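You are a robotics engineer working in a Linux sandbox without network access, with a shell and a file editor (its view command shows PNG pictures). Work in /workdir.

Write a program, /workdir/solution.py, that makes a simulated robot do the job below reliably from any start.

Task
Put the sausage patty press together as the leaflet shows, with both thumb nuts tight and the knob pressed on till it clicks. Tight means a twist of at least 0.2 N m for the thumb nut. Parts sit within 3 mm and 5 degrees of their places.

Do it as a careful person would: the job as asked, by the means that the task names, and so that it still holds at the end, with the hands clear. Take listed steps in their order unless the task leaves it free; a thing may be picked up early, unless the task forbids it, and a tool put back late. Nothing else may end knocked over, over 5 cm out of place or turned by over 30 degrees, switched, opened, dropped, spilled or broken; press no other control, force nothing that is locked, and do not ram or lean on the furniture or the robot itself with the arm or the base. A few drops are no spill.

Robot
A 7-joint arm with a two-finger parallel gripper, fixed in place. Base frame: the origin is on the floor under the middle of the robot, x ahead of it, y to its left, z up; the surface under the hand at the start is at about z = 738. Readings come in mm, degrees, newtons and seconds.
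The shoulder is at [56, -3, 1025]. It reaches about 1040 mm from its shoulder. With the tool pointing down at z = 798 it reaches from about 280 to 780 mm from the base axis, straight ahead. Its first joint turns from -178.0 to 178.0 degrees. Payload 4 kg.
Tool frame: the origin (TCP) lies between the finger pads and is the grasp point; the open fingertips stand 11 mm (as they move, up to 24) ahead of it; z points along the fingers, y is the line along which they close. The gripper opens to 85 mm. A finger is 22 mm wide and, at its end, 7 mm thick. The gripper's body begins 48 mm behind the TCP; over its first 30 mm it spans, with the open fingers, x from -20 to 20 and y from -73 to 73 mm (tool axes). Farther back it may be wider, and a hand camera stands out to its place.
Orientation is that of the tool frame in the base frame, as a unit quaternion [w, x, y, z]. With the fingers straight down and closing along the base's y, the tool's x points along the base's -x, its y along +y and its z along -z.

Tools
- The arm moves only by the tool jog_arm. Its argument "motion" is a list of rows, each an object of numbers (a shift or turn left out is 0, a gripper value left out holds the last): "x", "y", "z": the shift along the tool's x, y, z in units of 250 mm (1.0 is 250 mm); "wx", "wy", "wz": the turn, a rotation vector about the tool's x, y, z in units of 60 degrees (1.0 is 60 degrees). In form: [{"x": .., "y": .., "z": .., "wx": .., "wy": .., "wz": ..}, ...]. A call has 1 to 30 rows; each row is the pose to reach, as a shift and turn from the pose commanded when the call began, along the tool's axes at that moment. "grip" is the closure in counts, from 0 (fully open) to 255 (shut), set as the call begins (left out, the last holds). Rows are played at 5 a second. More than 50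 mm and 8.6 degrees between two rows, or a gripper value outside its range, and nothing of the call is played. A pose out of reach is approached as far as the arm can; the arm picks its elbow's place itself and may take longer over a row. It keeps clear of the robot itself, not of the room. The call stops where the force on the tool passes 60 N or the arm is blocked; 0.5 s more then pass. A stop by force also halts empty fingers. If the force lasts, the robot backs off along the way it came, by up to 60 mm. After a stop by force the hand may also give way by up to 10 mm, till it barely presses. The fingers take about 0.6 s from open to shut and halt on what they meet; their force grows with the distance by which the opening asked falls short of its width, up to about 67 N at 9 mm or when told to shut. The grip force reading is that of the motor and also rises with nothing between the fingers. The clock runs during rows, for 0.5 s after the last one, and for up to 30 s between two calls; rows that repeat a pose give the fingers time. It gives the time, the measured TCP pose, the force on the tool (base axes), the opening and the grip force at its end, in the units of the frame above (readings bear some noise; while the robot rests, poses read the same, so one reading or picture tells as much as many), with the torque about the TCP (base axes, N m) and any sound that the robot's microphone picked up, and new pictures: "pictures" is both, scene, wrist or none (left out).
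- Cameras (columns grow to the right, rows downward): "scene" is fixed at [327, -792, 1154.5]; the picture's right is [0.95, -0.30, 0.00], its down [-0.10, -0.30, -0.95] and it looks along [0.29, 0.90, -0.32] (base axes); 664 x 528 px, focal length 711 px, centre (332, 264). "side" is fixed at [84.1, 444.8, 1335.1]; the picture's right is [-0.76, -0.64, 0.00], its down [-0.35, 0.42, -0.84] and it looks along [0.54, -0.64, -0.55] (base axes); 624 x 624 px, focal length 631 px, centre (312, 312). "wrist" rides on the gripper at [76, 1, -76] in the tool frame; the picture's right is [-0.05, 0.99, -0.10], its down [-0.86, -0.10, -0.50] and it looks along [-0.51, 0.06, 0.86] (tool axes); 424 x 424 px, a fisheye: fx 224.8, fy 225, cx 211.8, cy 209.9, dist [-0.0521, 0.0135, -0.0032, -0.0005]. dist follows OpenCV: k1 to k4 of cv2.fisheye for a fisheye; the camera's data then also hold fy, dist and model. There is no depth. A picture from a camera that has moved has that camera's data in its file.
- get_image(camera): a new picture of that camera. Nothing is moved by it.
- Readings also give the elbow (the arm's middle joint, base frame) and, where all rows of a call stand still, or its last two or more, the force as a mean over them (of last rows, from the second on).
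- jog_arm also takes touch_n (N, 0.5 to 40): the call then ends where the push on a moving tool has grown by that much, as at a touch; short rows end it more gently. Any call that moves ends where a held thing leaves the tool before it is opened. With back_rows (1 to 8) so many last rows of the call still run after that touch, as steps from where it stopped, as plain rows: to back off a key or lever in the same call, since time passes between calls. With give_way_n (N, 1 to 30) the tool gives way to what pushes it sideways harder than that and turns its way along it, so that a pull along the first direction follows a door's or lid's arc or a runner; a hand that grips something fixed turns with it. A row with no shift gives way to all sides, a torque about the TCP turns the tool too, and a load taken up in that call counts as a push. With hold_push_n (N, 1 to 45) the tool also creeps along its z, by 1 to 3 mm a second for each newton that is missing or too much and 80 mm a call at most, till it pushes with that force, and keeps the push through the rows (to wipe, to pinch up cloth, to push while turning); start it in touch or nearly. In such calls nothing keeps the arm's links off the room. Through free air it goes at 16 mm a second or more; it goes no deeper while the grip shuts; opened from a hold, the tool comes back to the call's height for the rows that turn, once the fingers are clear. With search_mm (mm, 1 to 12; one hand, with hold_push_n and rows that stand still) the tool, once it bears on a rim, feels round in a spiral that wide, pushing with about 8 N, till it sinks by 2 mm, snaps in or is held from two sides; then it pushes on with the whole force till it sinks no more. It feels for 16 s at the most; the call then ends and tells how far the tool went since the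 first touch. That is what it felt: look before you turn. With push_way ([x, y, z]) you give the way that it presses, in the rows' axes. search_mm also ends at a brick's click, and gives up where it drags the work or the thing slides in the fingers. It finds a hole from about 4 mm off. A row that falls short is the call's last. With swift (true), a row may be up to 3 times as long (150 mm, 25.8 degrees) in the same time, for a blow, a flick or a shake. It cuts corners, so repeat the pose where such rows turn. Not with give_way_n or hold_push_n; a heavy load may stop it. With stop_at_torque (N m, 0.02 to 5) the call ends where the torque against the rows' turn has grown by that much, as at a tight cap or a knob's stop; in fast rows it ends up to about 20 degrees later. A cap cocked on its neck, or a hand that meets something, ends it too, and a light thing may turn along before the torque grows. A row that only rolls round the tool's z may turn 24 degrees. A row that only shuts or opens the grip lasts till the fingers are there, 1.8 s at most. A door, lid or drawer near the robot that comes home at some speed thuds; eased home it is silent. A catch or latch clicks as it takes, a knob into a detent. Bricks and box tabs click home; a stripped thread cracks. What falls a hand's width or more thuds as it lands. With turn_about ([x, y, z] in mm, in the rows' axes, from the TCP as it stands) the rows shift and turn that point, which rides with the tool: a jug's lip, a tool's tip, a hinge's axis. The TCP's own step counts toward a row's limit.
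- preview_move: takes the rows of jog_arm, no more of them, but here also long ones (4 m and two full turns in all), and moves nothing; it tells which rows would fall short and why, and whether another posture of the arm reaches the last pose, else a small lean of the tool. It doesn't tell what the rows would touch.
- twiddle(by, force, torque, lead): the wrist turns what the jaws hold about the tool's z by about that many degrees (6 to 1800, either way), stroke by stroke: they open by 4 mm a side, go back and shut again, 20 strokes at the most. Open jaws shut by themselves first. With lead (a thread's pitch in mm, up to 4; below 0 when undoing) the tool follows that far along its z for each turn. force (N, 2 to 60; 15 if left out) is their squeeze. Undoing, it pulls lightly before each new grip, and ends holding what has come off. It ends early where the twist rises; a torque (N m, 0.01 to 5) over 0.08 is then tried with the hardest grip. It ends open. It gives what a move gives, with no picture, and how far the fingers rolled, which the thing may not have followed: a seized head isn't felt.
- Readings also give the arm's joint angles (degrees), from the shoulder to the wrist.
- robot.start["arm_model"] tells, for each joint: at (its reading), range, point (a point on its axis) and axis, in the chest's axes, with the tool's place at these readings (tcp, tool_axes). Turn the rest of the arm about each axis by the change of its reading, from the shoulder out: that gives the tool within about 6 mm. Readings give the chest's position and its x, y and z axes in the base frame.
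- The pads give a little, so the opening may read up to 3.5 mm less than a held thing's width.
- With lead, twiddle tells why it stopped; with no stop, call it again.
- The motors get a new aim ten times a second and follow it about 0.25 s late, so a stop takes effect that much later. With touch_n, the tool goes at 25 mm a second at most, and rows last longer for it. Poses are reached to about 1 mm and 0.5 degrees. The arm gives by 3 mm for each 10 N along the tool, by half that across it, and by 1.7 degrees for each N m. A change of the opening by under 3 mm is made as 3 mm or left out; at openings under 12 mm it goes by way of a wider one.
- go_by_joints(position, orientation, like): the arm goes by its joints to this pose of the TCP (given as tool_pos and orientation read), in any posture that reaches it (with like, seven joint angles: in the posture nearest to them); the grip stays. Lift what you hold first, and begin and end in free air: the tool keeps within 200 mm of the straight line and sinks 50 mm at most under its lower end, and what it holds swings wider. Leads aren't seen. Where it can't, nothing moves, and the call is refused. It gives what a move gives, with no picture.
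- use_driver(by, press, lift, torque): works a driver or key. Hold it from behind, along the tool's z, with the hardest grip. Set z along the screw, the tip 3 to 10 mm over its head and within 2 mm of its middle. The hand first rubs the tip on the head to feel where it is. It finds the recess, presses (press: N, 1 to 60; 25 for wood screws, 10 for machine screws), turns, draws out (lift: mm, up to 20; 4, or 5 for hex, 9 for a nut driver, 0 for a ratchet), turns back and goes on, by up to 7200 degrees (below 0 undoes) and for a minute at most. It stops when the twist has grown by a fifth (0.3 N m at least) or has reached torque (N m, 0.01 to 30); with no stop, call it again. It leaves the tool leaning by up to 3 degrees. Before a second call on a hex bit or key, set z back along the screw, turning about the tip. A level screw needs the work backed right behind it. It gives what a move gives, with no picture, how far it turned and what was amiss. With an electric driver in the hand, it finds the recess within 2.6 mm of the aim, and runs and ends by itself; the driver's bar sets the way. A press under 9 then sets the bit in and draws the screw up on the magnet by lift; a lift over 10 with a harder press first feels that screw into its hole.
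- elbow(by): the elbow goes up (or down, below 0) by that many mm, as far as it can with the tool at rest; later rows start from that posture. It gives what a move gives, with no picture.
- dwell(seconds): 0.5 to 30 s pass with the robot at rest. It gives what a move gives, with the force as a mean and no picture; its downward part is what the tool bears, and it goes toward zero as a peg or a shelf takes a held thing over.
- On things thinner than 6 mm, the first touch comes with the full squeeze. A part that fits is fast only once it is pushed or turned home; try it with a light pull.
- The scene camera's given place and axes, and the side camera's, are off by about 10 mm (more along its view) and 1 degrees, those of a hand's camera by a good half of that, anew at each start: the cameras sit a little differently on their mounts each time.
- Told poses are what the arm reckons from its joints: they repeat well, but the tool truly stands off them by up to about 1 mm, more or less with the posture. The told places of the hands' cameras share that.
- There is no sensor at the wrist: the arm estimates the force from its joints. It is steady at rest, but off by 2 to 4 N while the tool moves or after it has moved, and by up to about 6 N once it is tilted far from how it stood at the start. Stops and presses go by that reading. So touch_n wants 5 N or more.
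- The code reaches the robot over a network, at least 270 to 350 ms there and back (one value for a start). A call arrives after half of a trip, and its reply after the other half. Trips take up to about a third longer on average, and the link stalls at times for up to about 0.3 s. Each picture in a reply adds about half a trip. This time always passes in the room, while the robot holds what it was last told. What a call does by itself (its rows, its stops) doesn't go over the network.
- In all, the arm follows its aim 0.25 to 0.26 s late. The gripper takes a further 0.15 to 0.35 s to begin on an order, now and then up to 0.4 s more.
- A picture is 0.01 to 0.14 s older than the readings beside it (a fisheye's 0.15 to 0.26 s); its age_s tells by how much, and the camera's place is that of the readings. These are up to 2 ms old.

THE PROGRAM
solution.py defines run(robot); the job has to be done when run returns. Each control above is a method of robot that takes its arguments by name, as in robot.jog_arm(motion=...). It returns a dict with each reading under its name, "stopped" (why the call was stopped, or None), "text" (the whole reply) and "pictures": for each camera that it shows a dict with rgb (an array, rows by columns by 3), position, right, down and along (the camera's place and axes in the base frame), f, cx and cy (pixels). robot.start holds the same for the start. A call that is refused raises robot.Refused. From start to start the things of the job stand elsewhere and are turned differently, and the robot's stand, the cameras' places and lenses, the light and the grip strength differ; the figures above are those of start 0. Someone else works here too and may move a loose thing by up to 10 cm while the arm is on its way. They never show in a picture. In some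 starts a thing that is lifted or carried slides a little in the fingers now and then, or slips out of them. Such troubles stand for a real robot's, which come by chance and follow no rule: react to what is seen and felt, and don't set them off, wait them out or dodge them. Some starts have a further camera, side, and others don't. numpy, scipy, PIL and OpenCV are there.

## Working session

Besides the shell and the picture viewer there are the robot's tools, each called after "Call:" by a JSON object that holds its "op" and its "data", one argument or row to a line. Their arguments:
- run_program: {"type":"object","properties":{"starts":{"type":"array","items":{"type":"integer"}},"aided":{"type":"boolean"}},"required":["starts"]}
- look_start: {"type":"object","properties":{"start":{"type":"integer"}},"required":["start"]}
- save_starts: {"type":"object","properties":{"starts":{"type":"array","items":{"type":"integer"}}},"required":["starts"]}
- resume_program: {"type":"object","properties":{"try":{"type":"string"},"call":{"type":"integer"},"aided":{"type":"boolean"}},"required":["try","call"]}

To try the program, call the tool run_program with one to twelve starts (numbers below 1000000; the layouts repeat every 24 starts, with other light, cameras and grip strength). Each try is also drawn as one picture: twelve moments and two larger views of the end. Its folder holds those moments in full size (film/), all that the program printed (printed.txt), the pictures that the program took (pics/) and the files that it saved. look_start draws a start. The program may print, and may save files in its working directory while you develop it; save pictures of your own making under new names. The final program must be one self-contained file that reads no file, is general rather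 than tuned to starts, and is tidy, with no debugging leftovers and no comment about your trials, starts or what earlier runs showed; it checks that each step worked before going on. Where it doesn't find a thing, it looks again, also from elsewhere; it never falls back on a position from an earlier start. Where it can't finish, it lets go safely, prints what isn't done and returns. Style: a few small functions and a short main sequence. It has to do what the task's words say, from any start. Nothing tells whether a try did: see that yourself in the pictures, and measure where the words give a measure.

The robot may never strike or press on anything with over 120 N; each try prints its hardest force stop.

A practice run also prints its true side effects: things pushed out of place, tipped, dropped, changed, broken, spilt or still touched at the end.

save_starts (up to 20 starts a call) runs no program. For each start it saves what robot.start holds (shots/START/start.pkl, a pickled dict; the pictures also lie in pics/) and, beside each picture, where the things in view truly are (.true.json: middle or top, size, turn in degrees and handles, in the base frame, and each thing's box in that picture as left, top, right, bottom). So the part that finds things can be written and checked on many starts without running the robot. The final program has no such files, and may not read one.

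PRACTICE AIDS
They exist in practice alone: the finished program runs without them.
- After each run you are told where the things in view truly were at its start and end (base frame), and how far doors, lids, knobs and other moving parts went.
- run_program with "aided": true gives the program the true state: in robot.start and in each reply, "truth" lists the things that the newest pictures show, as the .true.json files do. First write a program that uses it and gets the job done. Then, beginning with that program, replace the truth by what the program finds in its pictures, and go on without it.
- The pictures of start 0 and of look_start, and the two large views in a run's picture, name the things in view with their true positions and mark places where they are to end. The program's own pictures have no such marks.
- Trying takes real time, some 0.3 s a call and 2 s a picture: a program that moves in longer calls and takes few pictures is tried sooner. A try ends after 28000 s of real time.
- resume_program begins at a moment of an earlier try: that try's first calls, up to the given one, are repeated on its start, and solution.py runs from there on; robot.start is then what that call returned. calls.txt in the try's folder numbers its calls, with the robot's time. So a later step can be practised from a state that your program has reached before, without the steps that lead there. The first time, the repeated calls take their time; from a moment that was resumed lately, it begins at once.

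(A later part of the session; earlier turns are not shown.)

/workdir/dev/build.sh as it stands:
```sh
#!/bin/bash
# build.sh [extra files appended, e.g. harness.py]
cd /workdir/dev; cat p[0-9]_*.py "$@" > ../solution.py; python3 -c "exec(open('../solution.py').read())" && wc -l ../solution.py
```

View /workdir/dev/a.png

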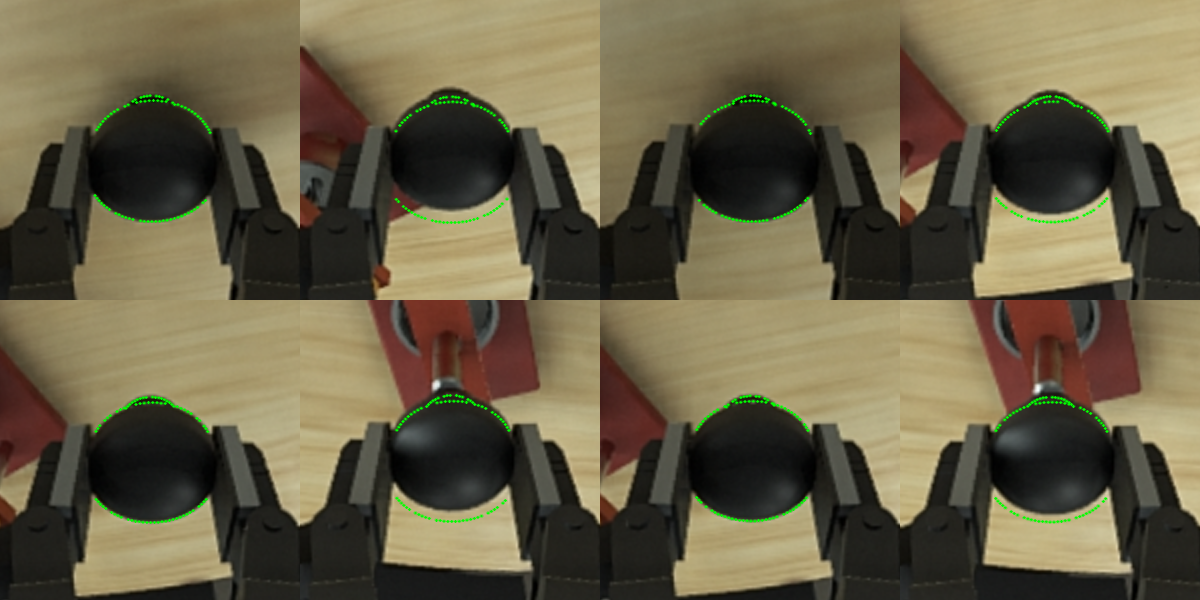

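```bash
cd /workdir/dev; ./build.sh harness.py; df -h /workdir | tail -1; du -sh ../runs
```

```text
1191 ../solution.py
/dev/vda        252G  6.0G   76G   8% /
4.3G	../runs
```

Call:
{"op": "run_program", "data": {
  "starts": [1020,1021,1022,1023,1024,1025,1026,1027,1028,1029,1030,1031]
}}

```text
start 1020: the program ran to its end; ended at 1143 s after 465 calls; force stops 0; side effects: none; picture: runs/027_start1020/film.png
truly, at the start (base frame, mm): press base middle [560.0, -13.0, 791.0], turned -172.0 degrees; grooved disc middle [640.0, 110.0, 745.0], turned -113.0 degrees; patty ring middle [712.0, 162.0, 756.0], turned 79.0 degrees; plunger middle [501.0, 132.0, 791.0], turned 2.0 degrees; cross bar middle [712.0, -23.0, 745.0], turned -72.0 degrees; thumb nut middle [626.0, 375.0, 746.0], turned 155.0 degrees; thumb nut middle [564.0, 224.0, 746.0], turned 148.0 degrees; press knob middle [691.0, 240.0, 756.0], turned -48.0 degrees
truly, at the end (base frame, mm): press base middle [560.0, -13.0, 791.0], turned -172.0 degrees; grooved disc middle [561.0, -13.0, 762.0], turned -90.0 degrees; patty ring middle [561.0, -13.0, 774.0], turned 4.0 degrees; plunger middle [561.0, -13.0, 821.0], turned -20.0 degrees; cross bar middle [561.0, -13.0, 823.0], turned 8.0 degrees; thumb nut middle [502.0, -21.0, 838.0], turned -5.0 degrees; thumb nut middle [618.0, -5.0, 838.0], turned 55.0 degrees; press knob middle [561.0, -13.0, 879.0], turned -70.0 degrees; sausage patty middle [588.0, -198.0, 748.0], turned -156.0 degrees; sausage patty middle [665.0, -200.0, 748.0], turned -86.0 degrees; biscuit bottom middle [586.0, -272.0, 750.0], turned 179.0 degrees; small sheet pan middle [664.0, -236.0, 742.0], turned -91.0 degrees; biscuit bottom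 middle [663.0, -273.0, 750.0], turned -111.0 degrees; sausage patty middle [742.0, -201.0, 748.0], turned -16.0 degrees
Trying again: the held thing left the tool.
Trying again: the held thing left the tool.
Trying again: the held thing left the tool.
The press is put together: both nuts are tight and the knob has clicked.

start 1021: the program ran to its end; ended at 815 s after 299 calls; force stops 0; side effects: none; picture: runs/027_start1021/film.png
truly, at the start (base frame, mm): press base middle [490.0, -12.0, 784.0], turned -53.0 degrees; grooved disc middle [552.0, 193.0, 738.0], turned -45.0 degrees; patty ring middle [752.0, -15.0, 749.0], turned -87.0 degrees; plunger middle [583.0, 331.0, 784.0], turned -142.0 degrees; cross bar middle [674.0, 94.0, 739.0], turned -168.0 degrees; thumb nut middle [696.0, 308.0, 740.0], turned -61.0 degrees; thumb nut middle [635.0, 225.0, 740.0], turned 62.0 degrees; press knob middle [749.0, 247.0, 749.0], turned -7.0 degrees; sausage patty middle [543.0, -200.0, 743.0], turned -135.0 degrees; sausage patty middle [620.0, -173.0, 743.0], turned -65.0 degrees; small sheet pan middle [633.0, -209.0, 736.0], turned -70.0 degrees; sausage patty middle [696.0, -146.0, 743.0], turned 5.0 degrees; biscuit bottom middle [569.0, -272.0, 743.0], turned -160.0 degrees; biscuit bottom middle [645.0, -244.0, 743.0], turned -90.0 degrees; biscuit bottom middle [722.0, -217.0, 743.0], turned -20.0 degrees
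truly, at the end (base frame, mm): press base middle [489.0, -13.0, 784.0], turned -53.0 degrees; grooved disc middle [489.0, -13.0, 756.0], turned -68.0 degrees; patty ring middle [490.0, -13.0, 767.0], turned -140.0 degrees; plunger middle [490.0, -13.0, 815.0], turned 165.0 degrees; cross bar middle [490.0, -13.0, 816.0], turned 127.0 degrees; thumb nut middle [524.0, -59.0, 831.0], turned -164.0 degrees; thumb nut middle [454.0, 34.0, 831.0], turned -32.0 degrees; press knob middle [490.0, -13.0, 872.0], turned -31.0 degrees; sausage patty middle [543.0, -200.0, 743.0], turned -135.0 degrees; sausage patty middle [620.0, -173.0, 743.0], turned -65.0 degrees; biscuit bottom middle [569.0, -272.0, 743.0], turned -160.0 degrees; small sheet pan middle [633.0, -209.0, 736.0], turned -70.0 degrees; sausage patty middle [696.0, -146.0, 743.0], turned 5.0 degrees; biscuit bottom middle [645.0, -244.0, 743.0], turned -90.0 degrees
The press is put together: both nuts are tight and the knob has clicked.

start 1022: the program ran to its end; ended at 2380 s after 1077 calls; force stops 0; side effects: none; picture: runs/027_start1022/film.png
truly, at the start (base frame, mm): press base middle [691.0, 215.0, 798.0], turned -8.0 degrees; grooved disc middle [750.0, 79.0, 751.0], turned -87.0 degrees; patty ring middle [496.0, -59.0, 762.0], turned -93.0 degrees; plunger middle [576.0, 347.0, 798.0], turned -154.0 degrees; cross bar middle [465.0, 105.0, 751.0], turned 61.0 degrees; thumb nut middle [607.0, 432.0, 752.0], turned 174.0 degrees; thumb nut middle [566.0, 188.0, 752.0], turned 95.0 degrees; press knob middle [684.0, 434.0, 762.0], turned 34.0 degrees; biscuit bottom middle [651.0, -150.0, 755.0], turned -162.0 degrees; sausage patty middle [626.0, -76.0,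 755.0], turned -137.0 degrees
truly, at the end (base frame, mm): press base middle [668.0, 208.0, 798.0], turned -9.0 degrees; grooved disc middle [668.0, 208.0, 769.0], turned -156.0 degrees; patty ring middle [668.0, 208.0, 780.0], turned -54.0 degrees; plunger middle [607.0, 57.0, 761.0], turned -176.0 degrees; cross bar middle [465.0, 105.0, 751.0], turned 61.0 degrees; thumb nut middle [607.0, 432.0, 752.0], turned 174.0 degrees; thumb nut middle [564.0, 188.0, 752.0], turned 96.0 degrees; press knob middle [684.0, 434.0, 762.0], turned 34.0 degrees; leaflet middle [909.0, 271.0, 872.0], turned -82.0 degrees; sausage patty middle [777.0, -26.0, 755.0], turned 3.0 degrees; sausage patty middle [702.0, -51.0, 755.0], turned -67.0 degrees; small sheet pan middle [714.0, -88.0, 748.0], turned -72.0 degrees; sausage patty middle [626.0, -76.0, 755.0], turned -137.0 degrees; biscuit bottom middle [802.0, -100.0, 755.0], turned -22.0 degrees; biscuit bottom middle [726.0, -125.0, 755.0], turned -92.0 degrees; biscuit bottom middle [651.0, -150.0, 755.0], turned -162.0 degrees
Trying again: the patty ring has slid in the fingers.
Trying again: the held thing left the tool.
Trying again: the plunger is nowhere to be seen.
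Trying again: the plunger is nowhere to be seen.
Trying again: the plunger is nowhere to be seen.
Trying again: the plunger is nowhere to be seen.
Trying again: the plunger is nowhere to be seen.
Trying again: the plunger is nowhere to be seen.
Trying again: the plunger is nowhere to be seen.
Trying again: the plunger is nowhere to be seen.
Trying again: the plunger is nowhere to be seen.
Trying again: the plunger is nowhere to be seen.
Trying again: the plunger is nowhere to be seen.
Trying again: the plunger is nowhere to be seen.
Not done: the plunger could not be put on. Parts not on the press: plunger, cross bar, first thumb nut, second thumb nut, knob.

start 1023: the program ran to its end; ended at 835 s after 278 calls; force stops 0; side effects: none; picture: runs/027_start1023/film.png
truly, at the start (base frame, mm): press base middle [546.0, 141.0, 792.0], turned 159.0 degrees; grooved disc middle [455.0, 350.0, 748.0], turned 89.0 degrees; patty ring middle [604.0, 366.0, 758.0], turned -83.0 degrees; plunger middle [465.0, 492.0, 792.0], turned -109.0 degrees; cross bar middle [712.0, 309.0, 748.0], turned -91.0 degrees; thumb nut middle [630.0, 458.0, 749.0], turned 79.0 degrees; thumb nut middle [380.0, 30.0, 749.0], turned -54.0 degrees; press knob middle [711.0, 116.0, 758.0], turned 11.0 degrees; sausage patty middle [571.0, -50.0, 752.0], turned -147.0 degrees
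truly, at the end (base frame, mm): press base middle [547.0, 143.0, 792.0], turned 159.0 degrees; grooved disc middle [548.0, 144.0, 765.0], turned 69.0 degrees; patty ring middle [549.0, 144.0, 775.0], turned -105.0 degrees; plunger middle [549.0, 144.0, 822.0], turned -144.0 degrees; cross bar middle [548.0, 143.0, 824.0], turned 160.0 degrees; thumb nut middle [494.0, 163.0, 838.0], turned -81.0 degrees; thumb nut middle [601.0, 123.0, 838.0], turned 100.0 degrees; press knob middle [549.0, 144.0, 878.0], turned 65.0 degrees; sausage patty middle [571.0, -50.0, 752.0], turned -147.0 degrees; sausage patty middle [650.0, -39.0, 752.0], turned -77.0 degrees; biscuit bottom middle [582.0, -129.0, 753.0], turned -172.0 degrees; small sheet pan middle [655.0, -78.0, 745.0], turned -82.0 degrees; sausage patty middle [729.0, -28.0, 752.0], turned -7.0 degrees; biscuit bottom middle [661.0, -118.0, 753.0], turned -102.0 degrees; biscuit bottom middle [740.0, -107.0, 753.0], turned -32.0 degrees
The press is put together: both nuts are tight and the knob has clicked.

start 1024: the program ran to its end; ended at 769 s after 266 calls; force stops 0; side effects: none; picture: runs/027_start1024/film.png
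truly, at the start (base frame, mm): press base middle [638.0, -178.0, 795.0], turned -86.0 degrees; grooved disc middle [592.0, -409.0, 751.0], turned -76.0 degrees; patty ring middle [738.0, -2.0, 762.0], turned 138.0 degrees; plunger middle [735.0, -153.0, 795.0], turned -70.0 degrees; cross bar middle [759.0, -300.0, 751.0], turned 119.0 degrees; thumb nut middle [530.0, -110.0, 752.0], turned 72.0 degrees; thumb nut middle [480.0, -431.0, 752.0], turned -25.0 degrees; press knob middle [576.0, -327.0, 761.0], turned -161.0 degrees
truly, at the end (base frame, mm): press base middle [638.0, -178.0, 795.0], turned -86.0 degrees; grooved disc middle [638.0, -178.0, 768.0], turned 152.0 degrees; patty ring middle [639.0, -178.0, 779.0], turned 128.0 degrees; plunger middle [639.0, -178.0, 825.0], turned -66.0 degrees; cross bar middle [639.0, -178.0, 827.0], turned 94.0 degrees; thumb nut middle [643.0, -234.0, 841.0], turned 22.0 degrees; thumb nut middle [634.0, -122.0, 841.0], turned -174.0 degrees; press knob middle [639.0, -178.0, 881.0], turned -172.0 degrees; leaflet middle [944.0, -187.0, 876.0], turned -87.0 degrees; sausage patty middle [612.0, -503.0, 755.0], turned -153.0 degrees
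The press is put together: both nuts are tight and the knob has clicked.

start 1025: the program ran to its end; ended at 901 s after 298 calls; force stops 0; side effects: none; picture: runs/027_start1025/film.png
truly, at the start (base frame, mm): press base middle [636.0, 249.0, 783.0], turned -99.0 degrees; grooved disc middle [819.0, 85.0, 739.0], turned 72.0 degrees; patty ring middle [472.0, 79.0, 750.0], turned 99.0 degrees; plunger middle [768.0, 282.0, 783.0], turned 13.0 degrees; cross bar middle [639.0, 84.0, 740.0], turned 0.0 degrees; thumb nut middle [738.0, 201.0, 741.0], turned 94.0 degrees; thumb nut middle [544.0, 266.0, 741.0], turned -90.0 degrees; press knob middle [450.0, 298.0, 750.0], turned -62.0 degrees; biscuit bottom middle [595.0, -133.0, 744.0], turned 171.0 degrees; biscuit bottom middle [673.0, -145.0, 744.0], turned -119.0 degrees; sausage patty middle [607.0, -60.0, 744.0], turned -164.0 degrees; freezer tray middle [600.0, -400.0, 741.0], turned -85.0 degrees; small sheet pan middle [679.0, -109.0, 737.0], turned -99.0 degrees; sausage patty middle [685.0, -72.0, 744.0], turned -94.0 degrees; biscuit bottom middle [750.0, -158.0, 744.0], turned -49.0 degrees; tray cover middle [775.0, -365.0, 781.0], turned -95.0 degrees
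truly, at the end (base frame, mm): press base middle [635.0, 251.0, 783.0], turned -102.0 degrees; grooved disc middle [635.0, 251.0, 756.0], turned 105.0 degrees; patty ring middle [635.0, 251.0, 767.0], turned 116.0 degrees; plunger middle [636.0, 251.0, 812.0], turned 3.0 degrees; cross bar middle [635.0, 251.0, 814.0], turned 79.0 degrees; thumb nut middle [646.0, 306.0, 828.0], turned 27.0 degrees; thumb nut middle [624.0, 197.0, 828.0], turned 31.0 degrees; press knob middle [636.0, 251.0, 867.0], turned 17.0 degrees; sausage patty middle [607.0, -60.0, 744.0], turned -164.0 degrees; sausage patty middle [685.0, -72.0, 744.0], turned -94.0 degrees; leaflet middle [966.0, 218.0, 857.0], turned -90.0 degrees; biscuit bottom middle [595.0, -133.0, 744.0], turned 171.0 degrees; small sheet pan middle [679.0, -109.0, 737.0], turned -99.0 degrees
The press is put together: both nuts are tight and the knob has clicked.

start 1026: the program ran to its end; ended at 1019 s after 366 calls; force stops 0; side effects: none; picture: runs/027_start1026/film.png
truly, at the start (base frame, mm): press base middle [603.0, 271.0, 800.0], turned -104.0 degrees; grooved disc middle [659.0, 400.0, 754.0], turned 120.0 degrees; patty ring middle [490.0, 365.0, 765.0], turned 179.0 degrees; plunger middle [723.0, 541.0, 800.0], turned -4.0 degrees; cross bar middle [715.0, 191.0, 755.0], turned -77.0 degrees; thumb nut middle [591.0, 405.0, 756.0], turned -5.0 degrees; thumb nut middle [504.0, 90.0, 756.0], turned -171.0 degrees; press knob middle [470.0, 189.0, 765.0], turned 47.0 degrees; biscuit bottom middle [564.0, -61.0, 759.0], turned 163.0 degrees; sausage patty middle [586.0, 10.0, 759.0], turned -172.0 degrees; biscuit bottom middle [638.0, -84.0, 759.0], turned -127.0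 degrees; small sheet pan middle [649.0, -48.0, 752.0], turned -107.0 degrees; sausage patty middle [660.0, -13.0, 759.0], turned -102.0 degrees; biscuit bottom middle [712.0, -106.0, 759.0], turned -57.0 degrees; sausage patty middle [734.0, -36.0, 759.0], turned -32.0 degrees
truly, at the end (base frame, mm): press base middle [603.0, 271.0, 800.0], turned -104.0 degrees; grooved disc middle [603.0, 272.0, 772.0], turned -158.0 degrees; patty ring middle [604.0, 272.0, 783.0], turned -105.0 degrees; plunger middle [604.0, 272.0, 830.0], turned -52.0 degrees; cross bar middle [604.0, 272.0, 832.0], turned -104.0 degrees; thumb nut middle [617.0, 328.0, 847.0], turned 121.0 degrees; thumb nut middle [589.0, 215.0, 847.0], turned -74.0 degrees; press knob middle [604.0, 272.0, 888.0], turned 34.0 degrees; sausage patty middle [586.0, 10.0, 759.0], turned -172.0 degrees; sausage patty middle [660.0, -13.0, 759.0], turned -102.0 degrees; biscuit bottom middle [564.0, -61.0, 759.0], turned 163.0 degrees; leaflet middle [895.0, 253.0, 873.0], turned -86.0 degrees; small sheet pan middle [649.0, -48.0, 752.0], turned -107.0 degrees; biscuit bottom middle [638.0, -84.0, 759.0], turned -127.0 degrees; sausage patty middle [734.0, -36.0, 759.0], turned -32.0 degrees
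Trying again: the held thing left the tool.
The press is put together: both nuts are tight and the knob has clicked.

start 1027: the program ran to its end; ended at 921 s after 305 calls; force stops 0; side effects: none; picture: runs/027_start1027/film.png
truly, at the start (base frame, mm): press base middle [561.0, 145.0, 802.0], turned 131.0 degrees; grooved disc middle [520.0, 276.0, 755.0], turned 24.0 degrees; patty ring middle [692.0, 156.0, 766.0], turned -173.0 degrees; plunger middle [628.0, 305.0, 802.0], turned -74.0 degrees; cross bar middle [759.0, 269.0, 755.0], turned 141.0 degrees; thumb nut middle [757.0, 48.0, 756.0], turned -96.0 degrees; thumb nut middle [739.0, 88.0, 756.0], turned -176.0 degrees; press knob middle [783.0, -27.0, 766.0], turned -49.0 degrees
truly, at the end (base frame, mm): press base middle [562.0, 145.0, 802.0], turned 129.0 degrees; grooved disc middle [563.0, 145.0, 773.0], turned 94.0 degrees; patty ring middle [563.0, 145.0, 784.0], turned 152.0 degrees; plunger middle [564.0, 145.0, 832.0], turned -80.0 degrees; cross bar middle [563.0, 145.0, 834.0], turned 129.0 degrees; thumb nut middle [600.0, 100.0, 849.0], turned -53.0 degrees; thumb nut middle [524.0, 191.0, 849.0], turned -146.0 degrees; press knob middle [564.0, 145.0, 891.0], turned 5.0 degrees
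The press is put together: both nuts are tight and the knob has clicked.

start 1028: the program ran to its end; ended at 939 s after 336 calls; force stops 0; side effects: none; picture: runs/027_start1028/film.png
truly, at the start (base frame, mm): press base middle [538.0, 133.0, 785.0], turned 149.0 degrees; grooved disc middle [746.0, 261.0, 738.0], turned 31.0 degrees; patty ring middle [732.0, -111.0, 749.0], turned 176.0 degrees; plunger middle [646.0, 302.0, 785.0], turned 15.0 degrees; cross bar middle [737.0, 91.0, 738.0], turned -108.0 degrees; thumb nut middle [568.0, 241.0, 739.0], turned 175.0 degrees; thumb nut middle [545.0, 14.0, 739.0], turned 38.0 degrees; press knob middle [655.0, -77.0, 749.0], turned -119.0 degrees
truly, at the end (base frame, mm): press base middle [538.0, 133.0, 785.0], turned 149.0 degrees; grooved disc middle [539.0, 133.0, 756.0], turned -94.0 degrees; patty ring middle [538.0, 133.0, 767.0], turned -156.0 degrees; plunger middle [538.0, 133.0, 816.0], turned -1.0 degrees; cross bar middle [538.0, 133.0, 818.0], turned 149.0 degrees; thumb nut middle [487.0, 164.0, 833.0], turned -120.0 degrees; thumb nut middle [589.0, 102.0, 833.0], turned -115.0 degrees; press knob middle [538.0, 133.0, 876.0], turned -105.0 degrees; sausage patty middle [551.0, -223.0, 742.0], turned -156.0 degrees
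The press is put together: both nuts are tight and the knob has clicked.

start 1029: the program ran to its end; ended at 1381 s after 547 calls; force stops 0; side effects: none; picture: runs/027_start1029/film.png
truly, at the start (base frame, mm): press base middle [442.0, 368.0, 787.0], turned -97.0 degrees; grooved disc middle [581.0, 68.0, 739.0], turned 70.0 degrees; patty ring middle [649.0, 263.0, 751.0], turned 115.0 degrees; plunger middle [767.0, 244.0, 787.0], turned -175.0 degrees; cross bar middle [672.0, 413.0, 740.0], turned 51.0 degrees; thumb nut middle [641.0, 196.0, 741.0], turned 119.0 degrees; thumb nut middle [621.0, 140.0, 741.0], turned -41.0 degrees; press knob middle [533.0, 219.0, 750.0], turned 29.0 degrees
truly, at the end (base frame, mm): press base middle [443.0, 369.0, 787.0], turned -97.0 degrees; grooved disc middle [443.0, 369.0, 757.0], turned -11.0 degrees; patty ring middle [443.0, 370.0, 769.0], turned 108.0 degrees; plunger middle [443.0, 370.0, 818.0], turned -137.0 degrees; cross bar middle [442.0, 369.0, 820.0], turned 83.0 degrees; thumb nut middle [450.0, 428.0, 835.0], turned -65.0 degrees; thumb nut middle [435.0, 309.0, 835.0], turned 90.0 degrees; press knob middle [443.0, 370.0, 877.0], turned 36.0 degrees
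Trying again: the held thing left the tool.
Trying again: the held thing left the tool.
Trying again: the grooved disc has slid in the fingers.
Trying again: the held thing left the tool.
Trying again: the held thing left the tool.
Trying again: the cross bar does not go onto its seat.
Trying again: the held thing left the tool.
The press is put together: both nuts are tight and the knob has clicked.

start 1030: the program ran to its end; ended at 1028 s after 343 calls; force stops 0; side effects: none; picture: runs/027_start1030/film.png
truly, at the start (base frame, mm): press base middle [520.0, 100.0, 790.0], turned 113.0 degrees; grooved disc middle [506.0, 387.0, 743.0], turned -99.0 degrees; patty ring middle [710.0, 23.0, 754.0], turned 54.0 degrees; plunger middle [729.0, 381.0, 790.0], turned 39.0 degrees; cross bar middle [717.0, 178.0, 743.0], turned -82.0 degrees; thumb nut middle [773.0, 37.0, 744.0], turned -31.0 degrees; thumb nut middle [783.0, 117.0, 744.0], turned 172.0 degrees; press knob middle [527.0, 304.0, 754.0], turned 158.0 degrees
truly, at the end (base frame, mm): press base middle [520.0, 100.0, 790.0], turned 113.0 degrees; grooved disc middle [520.0, 100.0, 761.0], turned -46.0 degrees; patty ring middle [521.0, 100.0, 772.0], turned -48.0 degrees; plunger middle [521.0, 100.0, 821.0], turned 19.0 degrees; cross bar middle [521.0, 100.0, 823.0], turned 113.0 degrees; thumb nut middle [497.0, 155.0, 838.0], turned 144.0 degrees; thumb nut middle [544.0, 45.0, 838.0], turned 110.0 degrees; press knob middle [521.0, 100.0, 881.0], turned 147.0 degrees; sausage patty middle [606.0, -110.0, 747.0], turned -156.0 degrees; sausage patty middle [686.0, -111.0, 747.0], turned -86.0 degrees; biscuit bottom middle [605.0, -185.0, 748.0], turned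 179.0 degrees; small sheet pan middle [685.0, -148.0, 740.0], turned -91.0 degrees; biscuit bottom middle [685.0, -186.0, 748.0], turned -111.0 degrees
Trying again: the held thing left the tool.
Trying again: the patty ring has slid in the fingers.
The press is put together: both nuts are tight and the knob has clicked.

start 1031: the program ran to its end; ended at 2098 s after 1020 calls; force stops 0; side effects: none; picture: runs/027_start1031/film.png
truly, at the start (base frame, mm): press base middle [523.0, 157.0, 801.0], turned 59.0 degrees; grooved disc middle [483.0, 24.0, 755.0], turned -108.0 degrees; patty ring middle [673.0, 284.0, 766.0], turned 1.0 degrees; plunger middle [472.0, 329.0, 801.0], turned 66.0 degrees; cross bar middle [736.0, 110.0, 756.0], turned 71.0 degrees; thumb nut middle [546.0, 376.0, 757.0], turned 113.0 degrees; thumb nut middle [544.0, -25.0, 757.0], turned 42.0 degrees; press knob middle [663.0, -48.0, 766.0], turned -87.0 degrees; sausage patty middle [615.0, -137.0, 760.0], turned -149.0 degrees; sausage patty middle [691.0, -129.0, 760.0], turned -79.0 degrees; small sheet pan middle [695.0, -167.0, 753.0], turned -84.0 degrees; biscuit bottom middle [623.0, -215.0, 760.0], turned -174.0 degrees; sausage patty middle [768.0, -120.0, 760.0], turned -9.0 degrees; biscuit bottom middle [700.0, -206.0, 760.0], turned -104.0 degrees; biscuit bottom middle [776.0, -198.0, 760.0], turned -34.0 degrees
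truly, at the end (base frame, mm): press base middle [441.0, 99.0, 801.0], turned -171.0 degrees; grooved disc middle [441.0, 99.0, 772.0], turned -9.0 degrees; patty ring middle [441.0, 99.0, 784.0], turned 129.0 degrees; plunger middle [441.0, 98.0, 831.0], turned 179.0 degrees; cross bar middle [440.0, 99.0, 833.0], turned -171.0 degrees; thumb nut middle [500.0, 279.0, 757.0], turned -42.0 degrees; thumb nut middle [498.0, 107.0, 847.0], turned -153.0 degrees; press knob middle [663.0, -48.0, 766.0], turned -87.0 degrees; leaflet middle [925.0, 217.0, 879.0], turned -84.0 degrees
Trying again: the held thing left the tool.
Trying again: the base was not where it had been.
Trying again: the second thumb nut does not go onto its seat.
Trying again: the second thumb nut does not go onto its seat.
Trying again: the second thumb nut does not go onto its seat.
Trying again: the second thumb nut does not go onto its seat.
Trying again: the held thing left the tool.
Trying again: the second thumb nut does not go onto its seat.
Trying again: the second thumb nut does not go onto its seat.
Trying again: the second thumb nut does not go onto its seat.
Trying again: the held thing left the tool.
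Trying again: the second thumb nut does not go onto its seat.
Not done: the second thumb nut could not be put on. Parts not on the press: second thumb nut, knob.
```

```bash
cd /workdir/dev && ls && cat build.sh && cat p1_model.py
```

```text
a.png
build.sh
cal.pkl
cal0.pkl
ds.py
e.py
e1.py
exp_flip.py
exp_nut.py
grips.pkl
harness.py
lg.sh
lib0.py
m_scene0.png
m_scene1.png
m_side0.png
m_side1.png
m_wrist0.png
m_wrist1.png
mont.py
o1.txt
o2.txt
p1_model.py
p2_vision.py
p3_find.py
p4_arm.py
p5_plan.py
p6_job.py
rep.py
s_.py
t1.py
t10.py
t11.py
t12.py
t13.py
t14.py
t15.py
t16.py
t17.py
t18.py
t19.py
t2.py
t20.py
t21.py
t22.py
t23.py
t24.py
t25.py
t26.py
t27.py
t28.py
t29.py
t3.py
t30.py
t31.py
t4.py
t5.py
t6.py
t7.py
t8.py
t9.py
tab.py
tab2.py
#!/bin/bash
# build.sh [extra files appended, e.g. harness.py]
cd /workdir/dev; cat p[0-9]_*.py "$@" > ../solution.py; python3 -c "exec(open('../solution.py').read())" && wc -l ../solution.py
"""Puts the patty press together: disc, ring, plunger, cross bar, two thumb nuts, knob.

The parts are found by fitting their outlines to pictures of the wrist camera, whose mount is
calibrated on them first. Lengths are in mm, angles in degrees, poses are 4 x 4 matrices.
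"""
from itertools import cycle, product

import cv2
import numpy as np
from scipy import ndimage
from scipy.optimize import linear_sum_assignment
from scipy.spatial import ConvexHull, cKDTree
from scipy.spatial.transform import Rotation

norm = np.linalg.norm


# ---------------------------------------------------------------- poses

def shift(x=0.0, y=0.0, z=0.0):
    pose = np.eye(4)
    pose[:3, 3] = x, y, z
    return pose


def turn(x=0.0, y=0.0, z=0.0):
    pose = np.eye(4)
    pose[:3, :3] = cv2.Rodrigues(np.radians([x, y, z]))[0]
    return pose


def inverse(pose):
    return np.linalg.inv(pose)


def moved(pose, points):
    return np.asarray(points) @ pose[:3, :3].T + pose[:3, 3]


def origin(pose):
    return pose[:3, 3].copy()


def with_origin(pose, point):
    return shift(*(point - origin(pose))) @ pose


def twist(pose):
    """The shift and the rotation vector of a pose."""
    return np.r_[origin(pose), Rotation.from_matrix(pose[:3, :3]).as_rotvec(degrees=True)]


def from_twist(values):
    return shift(*values[:3]) @ turn(*values[3:])


def heading(vector):
    return np.degrees(np.arctan2(vector[1], vector[0]))


def wrap(angle, period=360):
    return (angle + period / 2) % period - period / 2


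# ---------------------------------------------------------------- shapes

class Shape:
    """A part at nominal size, upright, with its origin under its middle.

    solids: (x, half length, half width, profile); a profile of (radius, z) is swept round that rectangle.
    circles: (x, radius, z, facing) of holes and grooves.
    tint: weights of log R, G, B whose sum is higher on the part than around it.
    tilts: those at which it can rest on the table.
    """

    def __init__(self, solids, circles, tint, tilts=(0,)):
        self.solids = [(x, a, b, np.array(profile, float)) for x, a, b, profile in solids]
        self.tint, self.tilts, self.round = tint, tilts, solids[0][1] == 0
        self.height = max(profile[-1, 1] for *_, profile in self.solids)
        edges = [edge for solid in self.solids for edge in self.solid_edges(*solid)]
        edges += [self.rim(x, 0, 0, r, z, (0, up), (0, up), True) for x, r, z, up in circles]
        self.points, self.tangents, self.left, self.right, self.sharp = map(np.concatenate, zip(*edges))

    @staticmethod
    def rim(x, a, b, r, z, below, above, sharp):
        """Points of a level edge, their tangents and the normals of the two faces that meet there."""
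        if a:
            long, short = np.linspace(-a, a, int(a)), np.linspace(-b, b, int(b))
            sides = [(a, v, 0) for v in short] + [(u, b, 1) for u in long]
            u, v, quarter = np.array(sides + [(-u, -v, k + 2) for u, v, k in sides]).T
            angle = quarter * np.pi / 2
        else:
            angle = np.linspace(0, 2 * np.pi, 2 * int(10 + 2 * r), endpoint=False)
            u = v = 0 * angle
        out, up = np.c_[np.cos(angle), np.sin(angle), 0 * angle], np.array([0, 0, 1])
        return (np.c_[x + u, v, z + 0 * u] + r * out, np.cross(up, out), below[0] * out + below[1] * up,
                above[0] * out + above[1] * up, np.full(len(u), sharp))

    def solid_edges(self, x, a, b, profile):
        """The rims of a solid and, on a round one, the lines up its side that may form its outline."""
        steps = np.diff(profile, axis=0)
        normals = np.vstack([(0, -1), steps[:, ::-1] * (1, -1) / norm(steps, axis=1)[:, None], (0, 1)])
        for (r, z), below, above in zip(profile, normals, normals[1:]):
            yield self.rim(x, a, b, r, z, below, above, below @ above < 0.5)
        for start, step, normal in zip(profile, steps, normals[1:] if a == 0 else []):
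            for share in np.arange(0.7, norm(step), 2) / norm(step):
                points, tangents, out, _, sharp = self.rim(x, 0, 0, *(start + share * step), normal, normal, False)
                spread = tangents * np.tan(np.pi / len(points))
                yield points, np.cross(out, tangents), out - spread, out + spread, sharp

    def distance(self, points):
        """Rough distance to the surface, below 0 inside."""
        x, y, z = np.moveaxis(points, -1, 0)
        gaps = []
        for middle, a, b, profile in self.solids:
            radius = np.hypot(np.maximum(abs(x - middle) - a, 0), np.maximum(abs(y) - b, 0))
            ends = np.maximum(profile[0, 1] - z, z - profile[-1, 1])
            gaps.append(np.maximum(radius - np.interp(z, profile[:, 1], profile[:, 0]), ends))
        return np.min(gaps, axis=0)


RED, PALE, STEEL, DARK, BRASS = (1, -1, 0), (-2, 0, 2), (-3, 2, 0), (-1, 0, 0), (0, 1, -1)
POST_X, PLATE_TOP, POST_TOP, BAR_TOP, STUD_TOP = 60, 18, 80, 94, 108
BASE = Shape([(0, 80, 45, [(1, 0), (3.2, 1.7), (4.5, 4), (4.6, 14.7), (3.5, 16.6), (1, PLATE_TOP)]),
              (0, 0, 0, [(4.5, PLATE_TOP), (4.5, 21), (3.5, 22)])]
             + [(x, 0, 0, profile) for x in (-POST_X, POST_X)
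                for profile in ([(7, PLATE_TOP), (7, POST_TOP)], [(4, POST_TOP), (4, STUD_TOP - 2), (3, STUD_TOP)])],
             [], RED)
DISC = Shape([(0, 0, 0, [(26, 0), (26, 12)])], [(0, 5.5, 0, -1)], PALE, (0, 90, 180))
RING = Shape([(0, 0, 0, [(30, 0), (30, 36)])], [(0, 26.7, 36, 1), (0, 27, 0, -1)], STEEL, (0, 90))
PLUNGER = Shape([(0, 0, 0, [(24.5, 0), (25.8, 1.2), (26, 11)]), (0, 0, 0, [(6, 12), (6, 107), (5, 108)])],
                [(0, 5.8, 107.3, 1)], PALE, (0, 102))
BAR = Shape([(0, 79, 13, [(1, 0), (1, 14)])],
            [(x, r, 14, 1) for x, r in ((-POST_X, 4.3), (0, 6.3), (POST_X, 4.3))], RED)
NUT = Shape([(0, 0, 0, [(14.5, 4), (14.5, 16)]), (0, 0, 0, [(9, 0), (9, 4)])],
            [(0, 4, 16, 1), (0, 4.4, 0, -1)], BRASS, (0, 90, 180))
KNOB = Shape([(0, 0, 0, [(10.5, 0), (10.5, 12), (19.5, 18.5), (19.5, 30), (12.5, 35)])],
             [(0, 6.5, 0, -1)], DARK, (0, 64, 90, 180))


class Part:
    """seat: its place on the base; entry: how far above it the part first meets the press;
    width, grip: what the fingers span, and at what height on the part. All at nominal size."""

    def __init__(self, name, shape, seat, entry, width, grip):
        self.name, self.shape, self.seat, self.entry, self.width, self.grip = name, shape, seat, entry, width, grip
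        self.pose = None

    def hull(self, scene):
        return moved(self.pose, scene.scale * self.shape.points[::5])

    def middle(self, scene):
        return moved(self.pose, (0, 0, scene.scale * self.shape.height / 2))

    def either_way_up(self, scene):
        flipped = self.pose @ shift(z=scene.scale * self.shape.height) @ turn(x=180)
        return [self.pose, flipped] if 180 in self.shape.tilts else [self.pose]

    def upright(self):
        return self.pose[2, 2] > 0.98


def press_parts():
    """The base, then the other parts in the leaflet's order."""
    nut_start = STUD_TOP - 6.3
    return [Part("base", BASE, (0, 0, 0), 0, 14, 60),
            Part("grooved disc", DISC, (0, 0, PLATE_TOP), 5, 52, 9),
            Part("patty ring", RING, (0, 0, PLATE_TOP), 13, 60, 22),
            Part("plunger", PLUNGER, (0, 0, 31), 23, 12, 80),
            Part("cross bar", BAR, (0, 0, POST_TOP), 59, 28, 7),
            Part("first thumb nut", NUT, (-POST_X, 0, nut_start), 7, 29, 12),
            Part("second thumb nut", NUT, (POST_X, 0, nut_start), 7, 29, 12),
            Part("knob", KNOB, (0, 0, 128), 11, 39.5, 24)]


# ---------------------------------------------------------------- the hand

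CAMERA = np.array([76, 0, -76])


def tip_length(opening):
    """How far the fingertips stand ahead of the TCP: they swing on links as they close."""
    return np.sqrt(57.15 ** 2 - (opening / 2 - 5) ** 2) - 32.7 + opening / 140


def hand_distance(points, opening):
    """Rough distance of points in the tool frame to the fingers, their links and the gripper's body."""
    x, y, z = np.moveaxis(points, -1, 0)
    x, y, back = abs(x), abs(y), tip_length(opening) - z
    fingers = np.max([x - 11, opening / 2 - y, y - opening / 2 - 7 - 0.3 * np.maximum(back, 0), -back, back - 40], 0)
    hollow = np.minimum(np.interp(z, (-48, -22), (5 + opening / 4.5, opening / 2)) - y, z + 48)
    links = np.max([x - 20, 0.7 * (y - opening / 2 + 18 - back), y - 73, 36 - back, hollow], 0)
    return np.minimum(fingers, links)


def wrist_distance(points):
    """Rough distance of points in the tool frame to the camera and the wrist."""
    barrel = np.maximum(norm(points[:, :2], axis=1) - 55, points[:, 2] + 72)
    return np.minimum(barrel, norm(points - CAMERA - (9, 0, -14), axis=1) - 30)


def hand_corners(opening):
    """Outermost points of the fingertips, the links, the wrist and the camera, in the tool frame."""
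    rings = [(11, opening / 2 + 7, tip_length(opening)), (20, 73, -45), (55, 30, -72), (45, 45, -310)]
    corners = [(i * x, j * y, z) for x, y, z in rings for i in (-1, 1) for j in (-1, 1)]
    return np.array(corners + [CAMERA + (18, j * 18, 4) for j in (-1, 1)])
```

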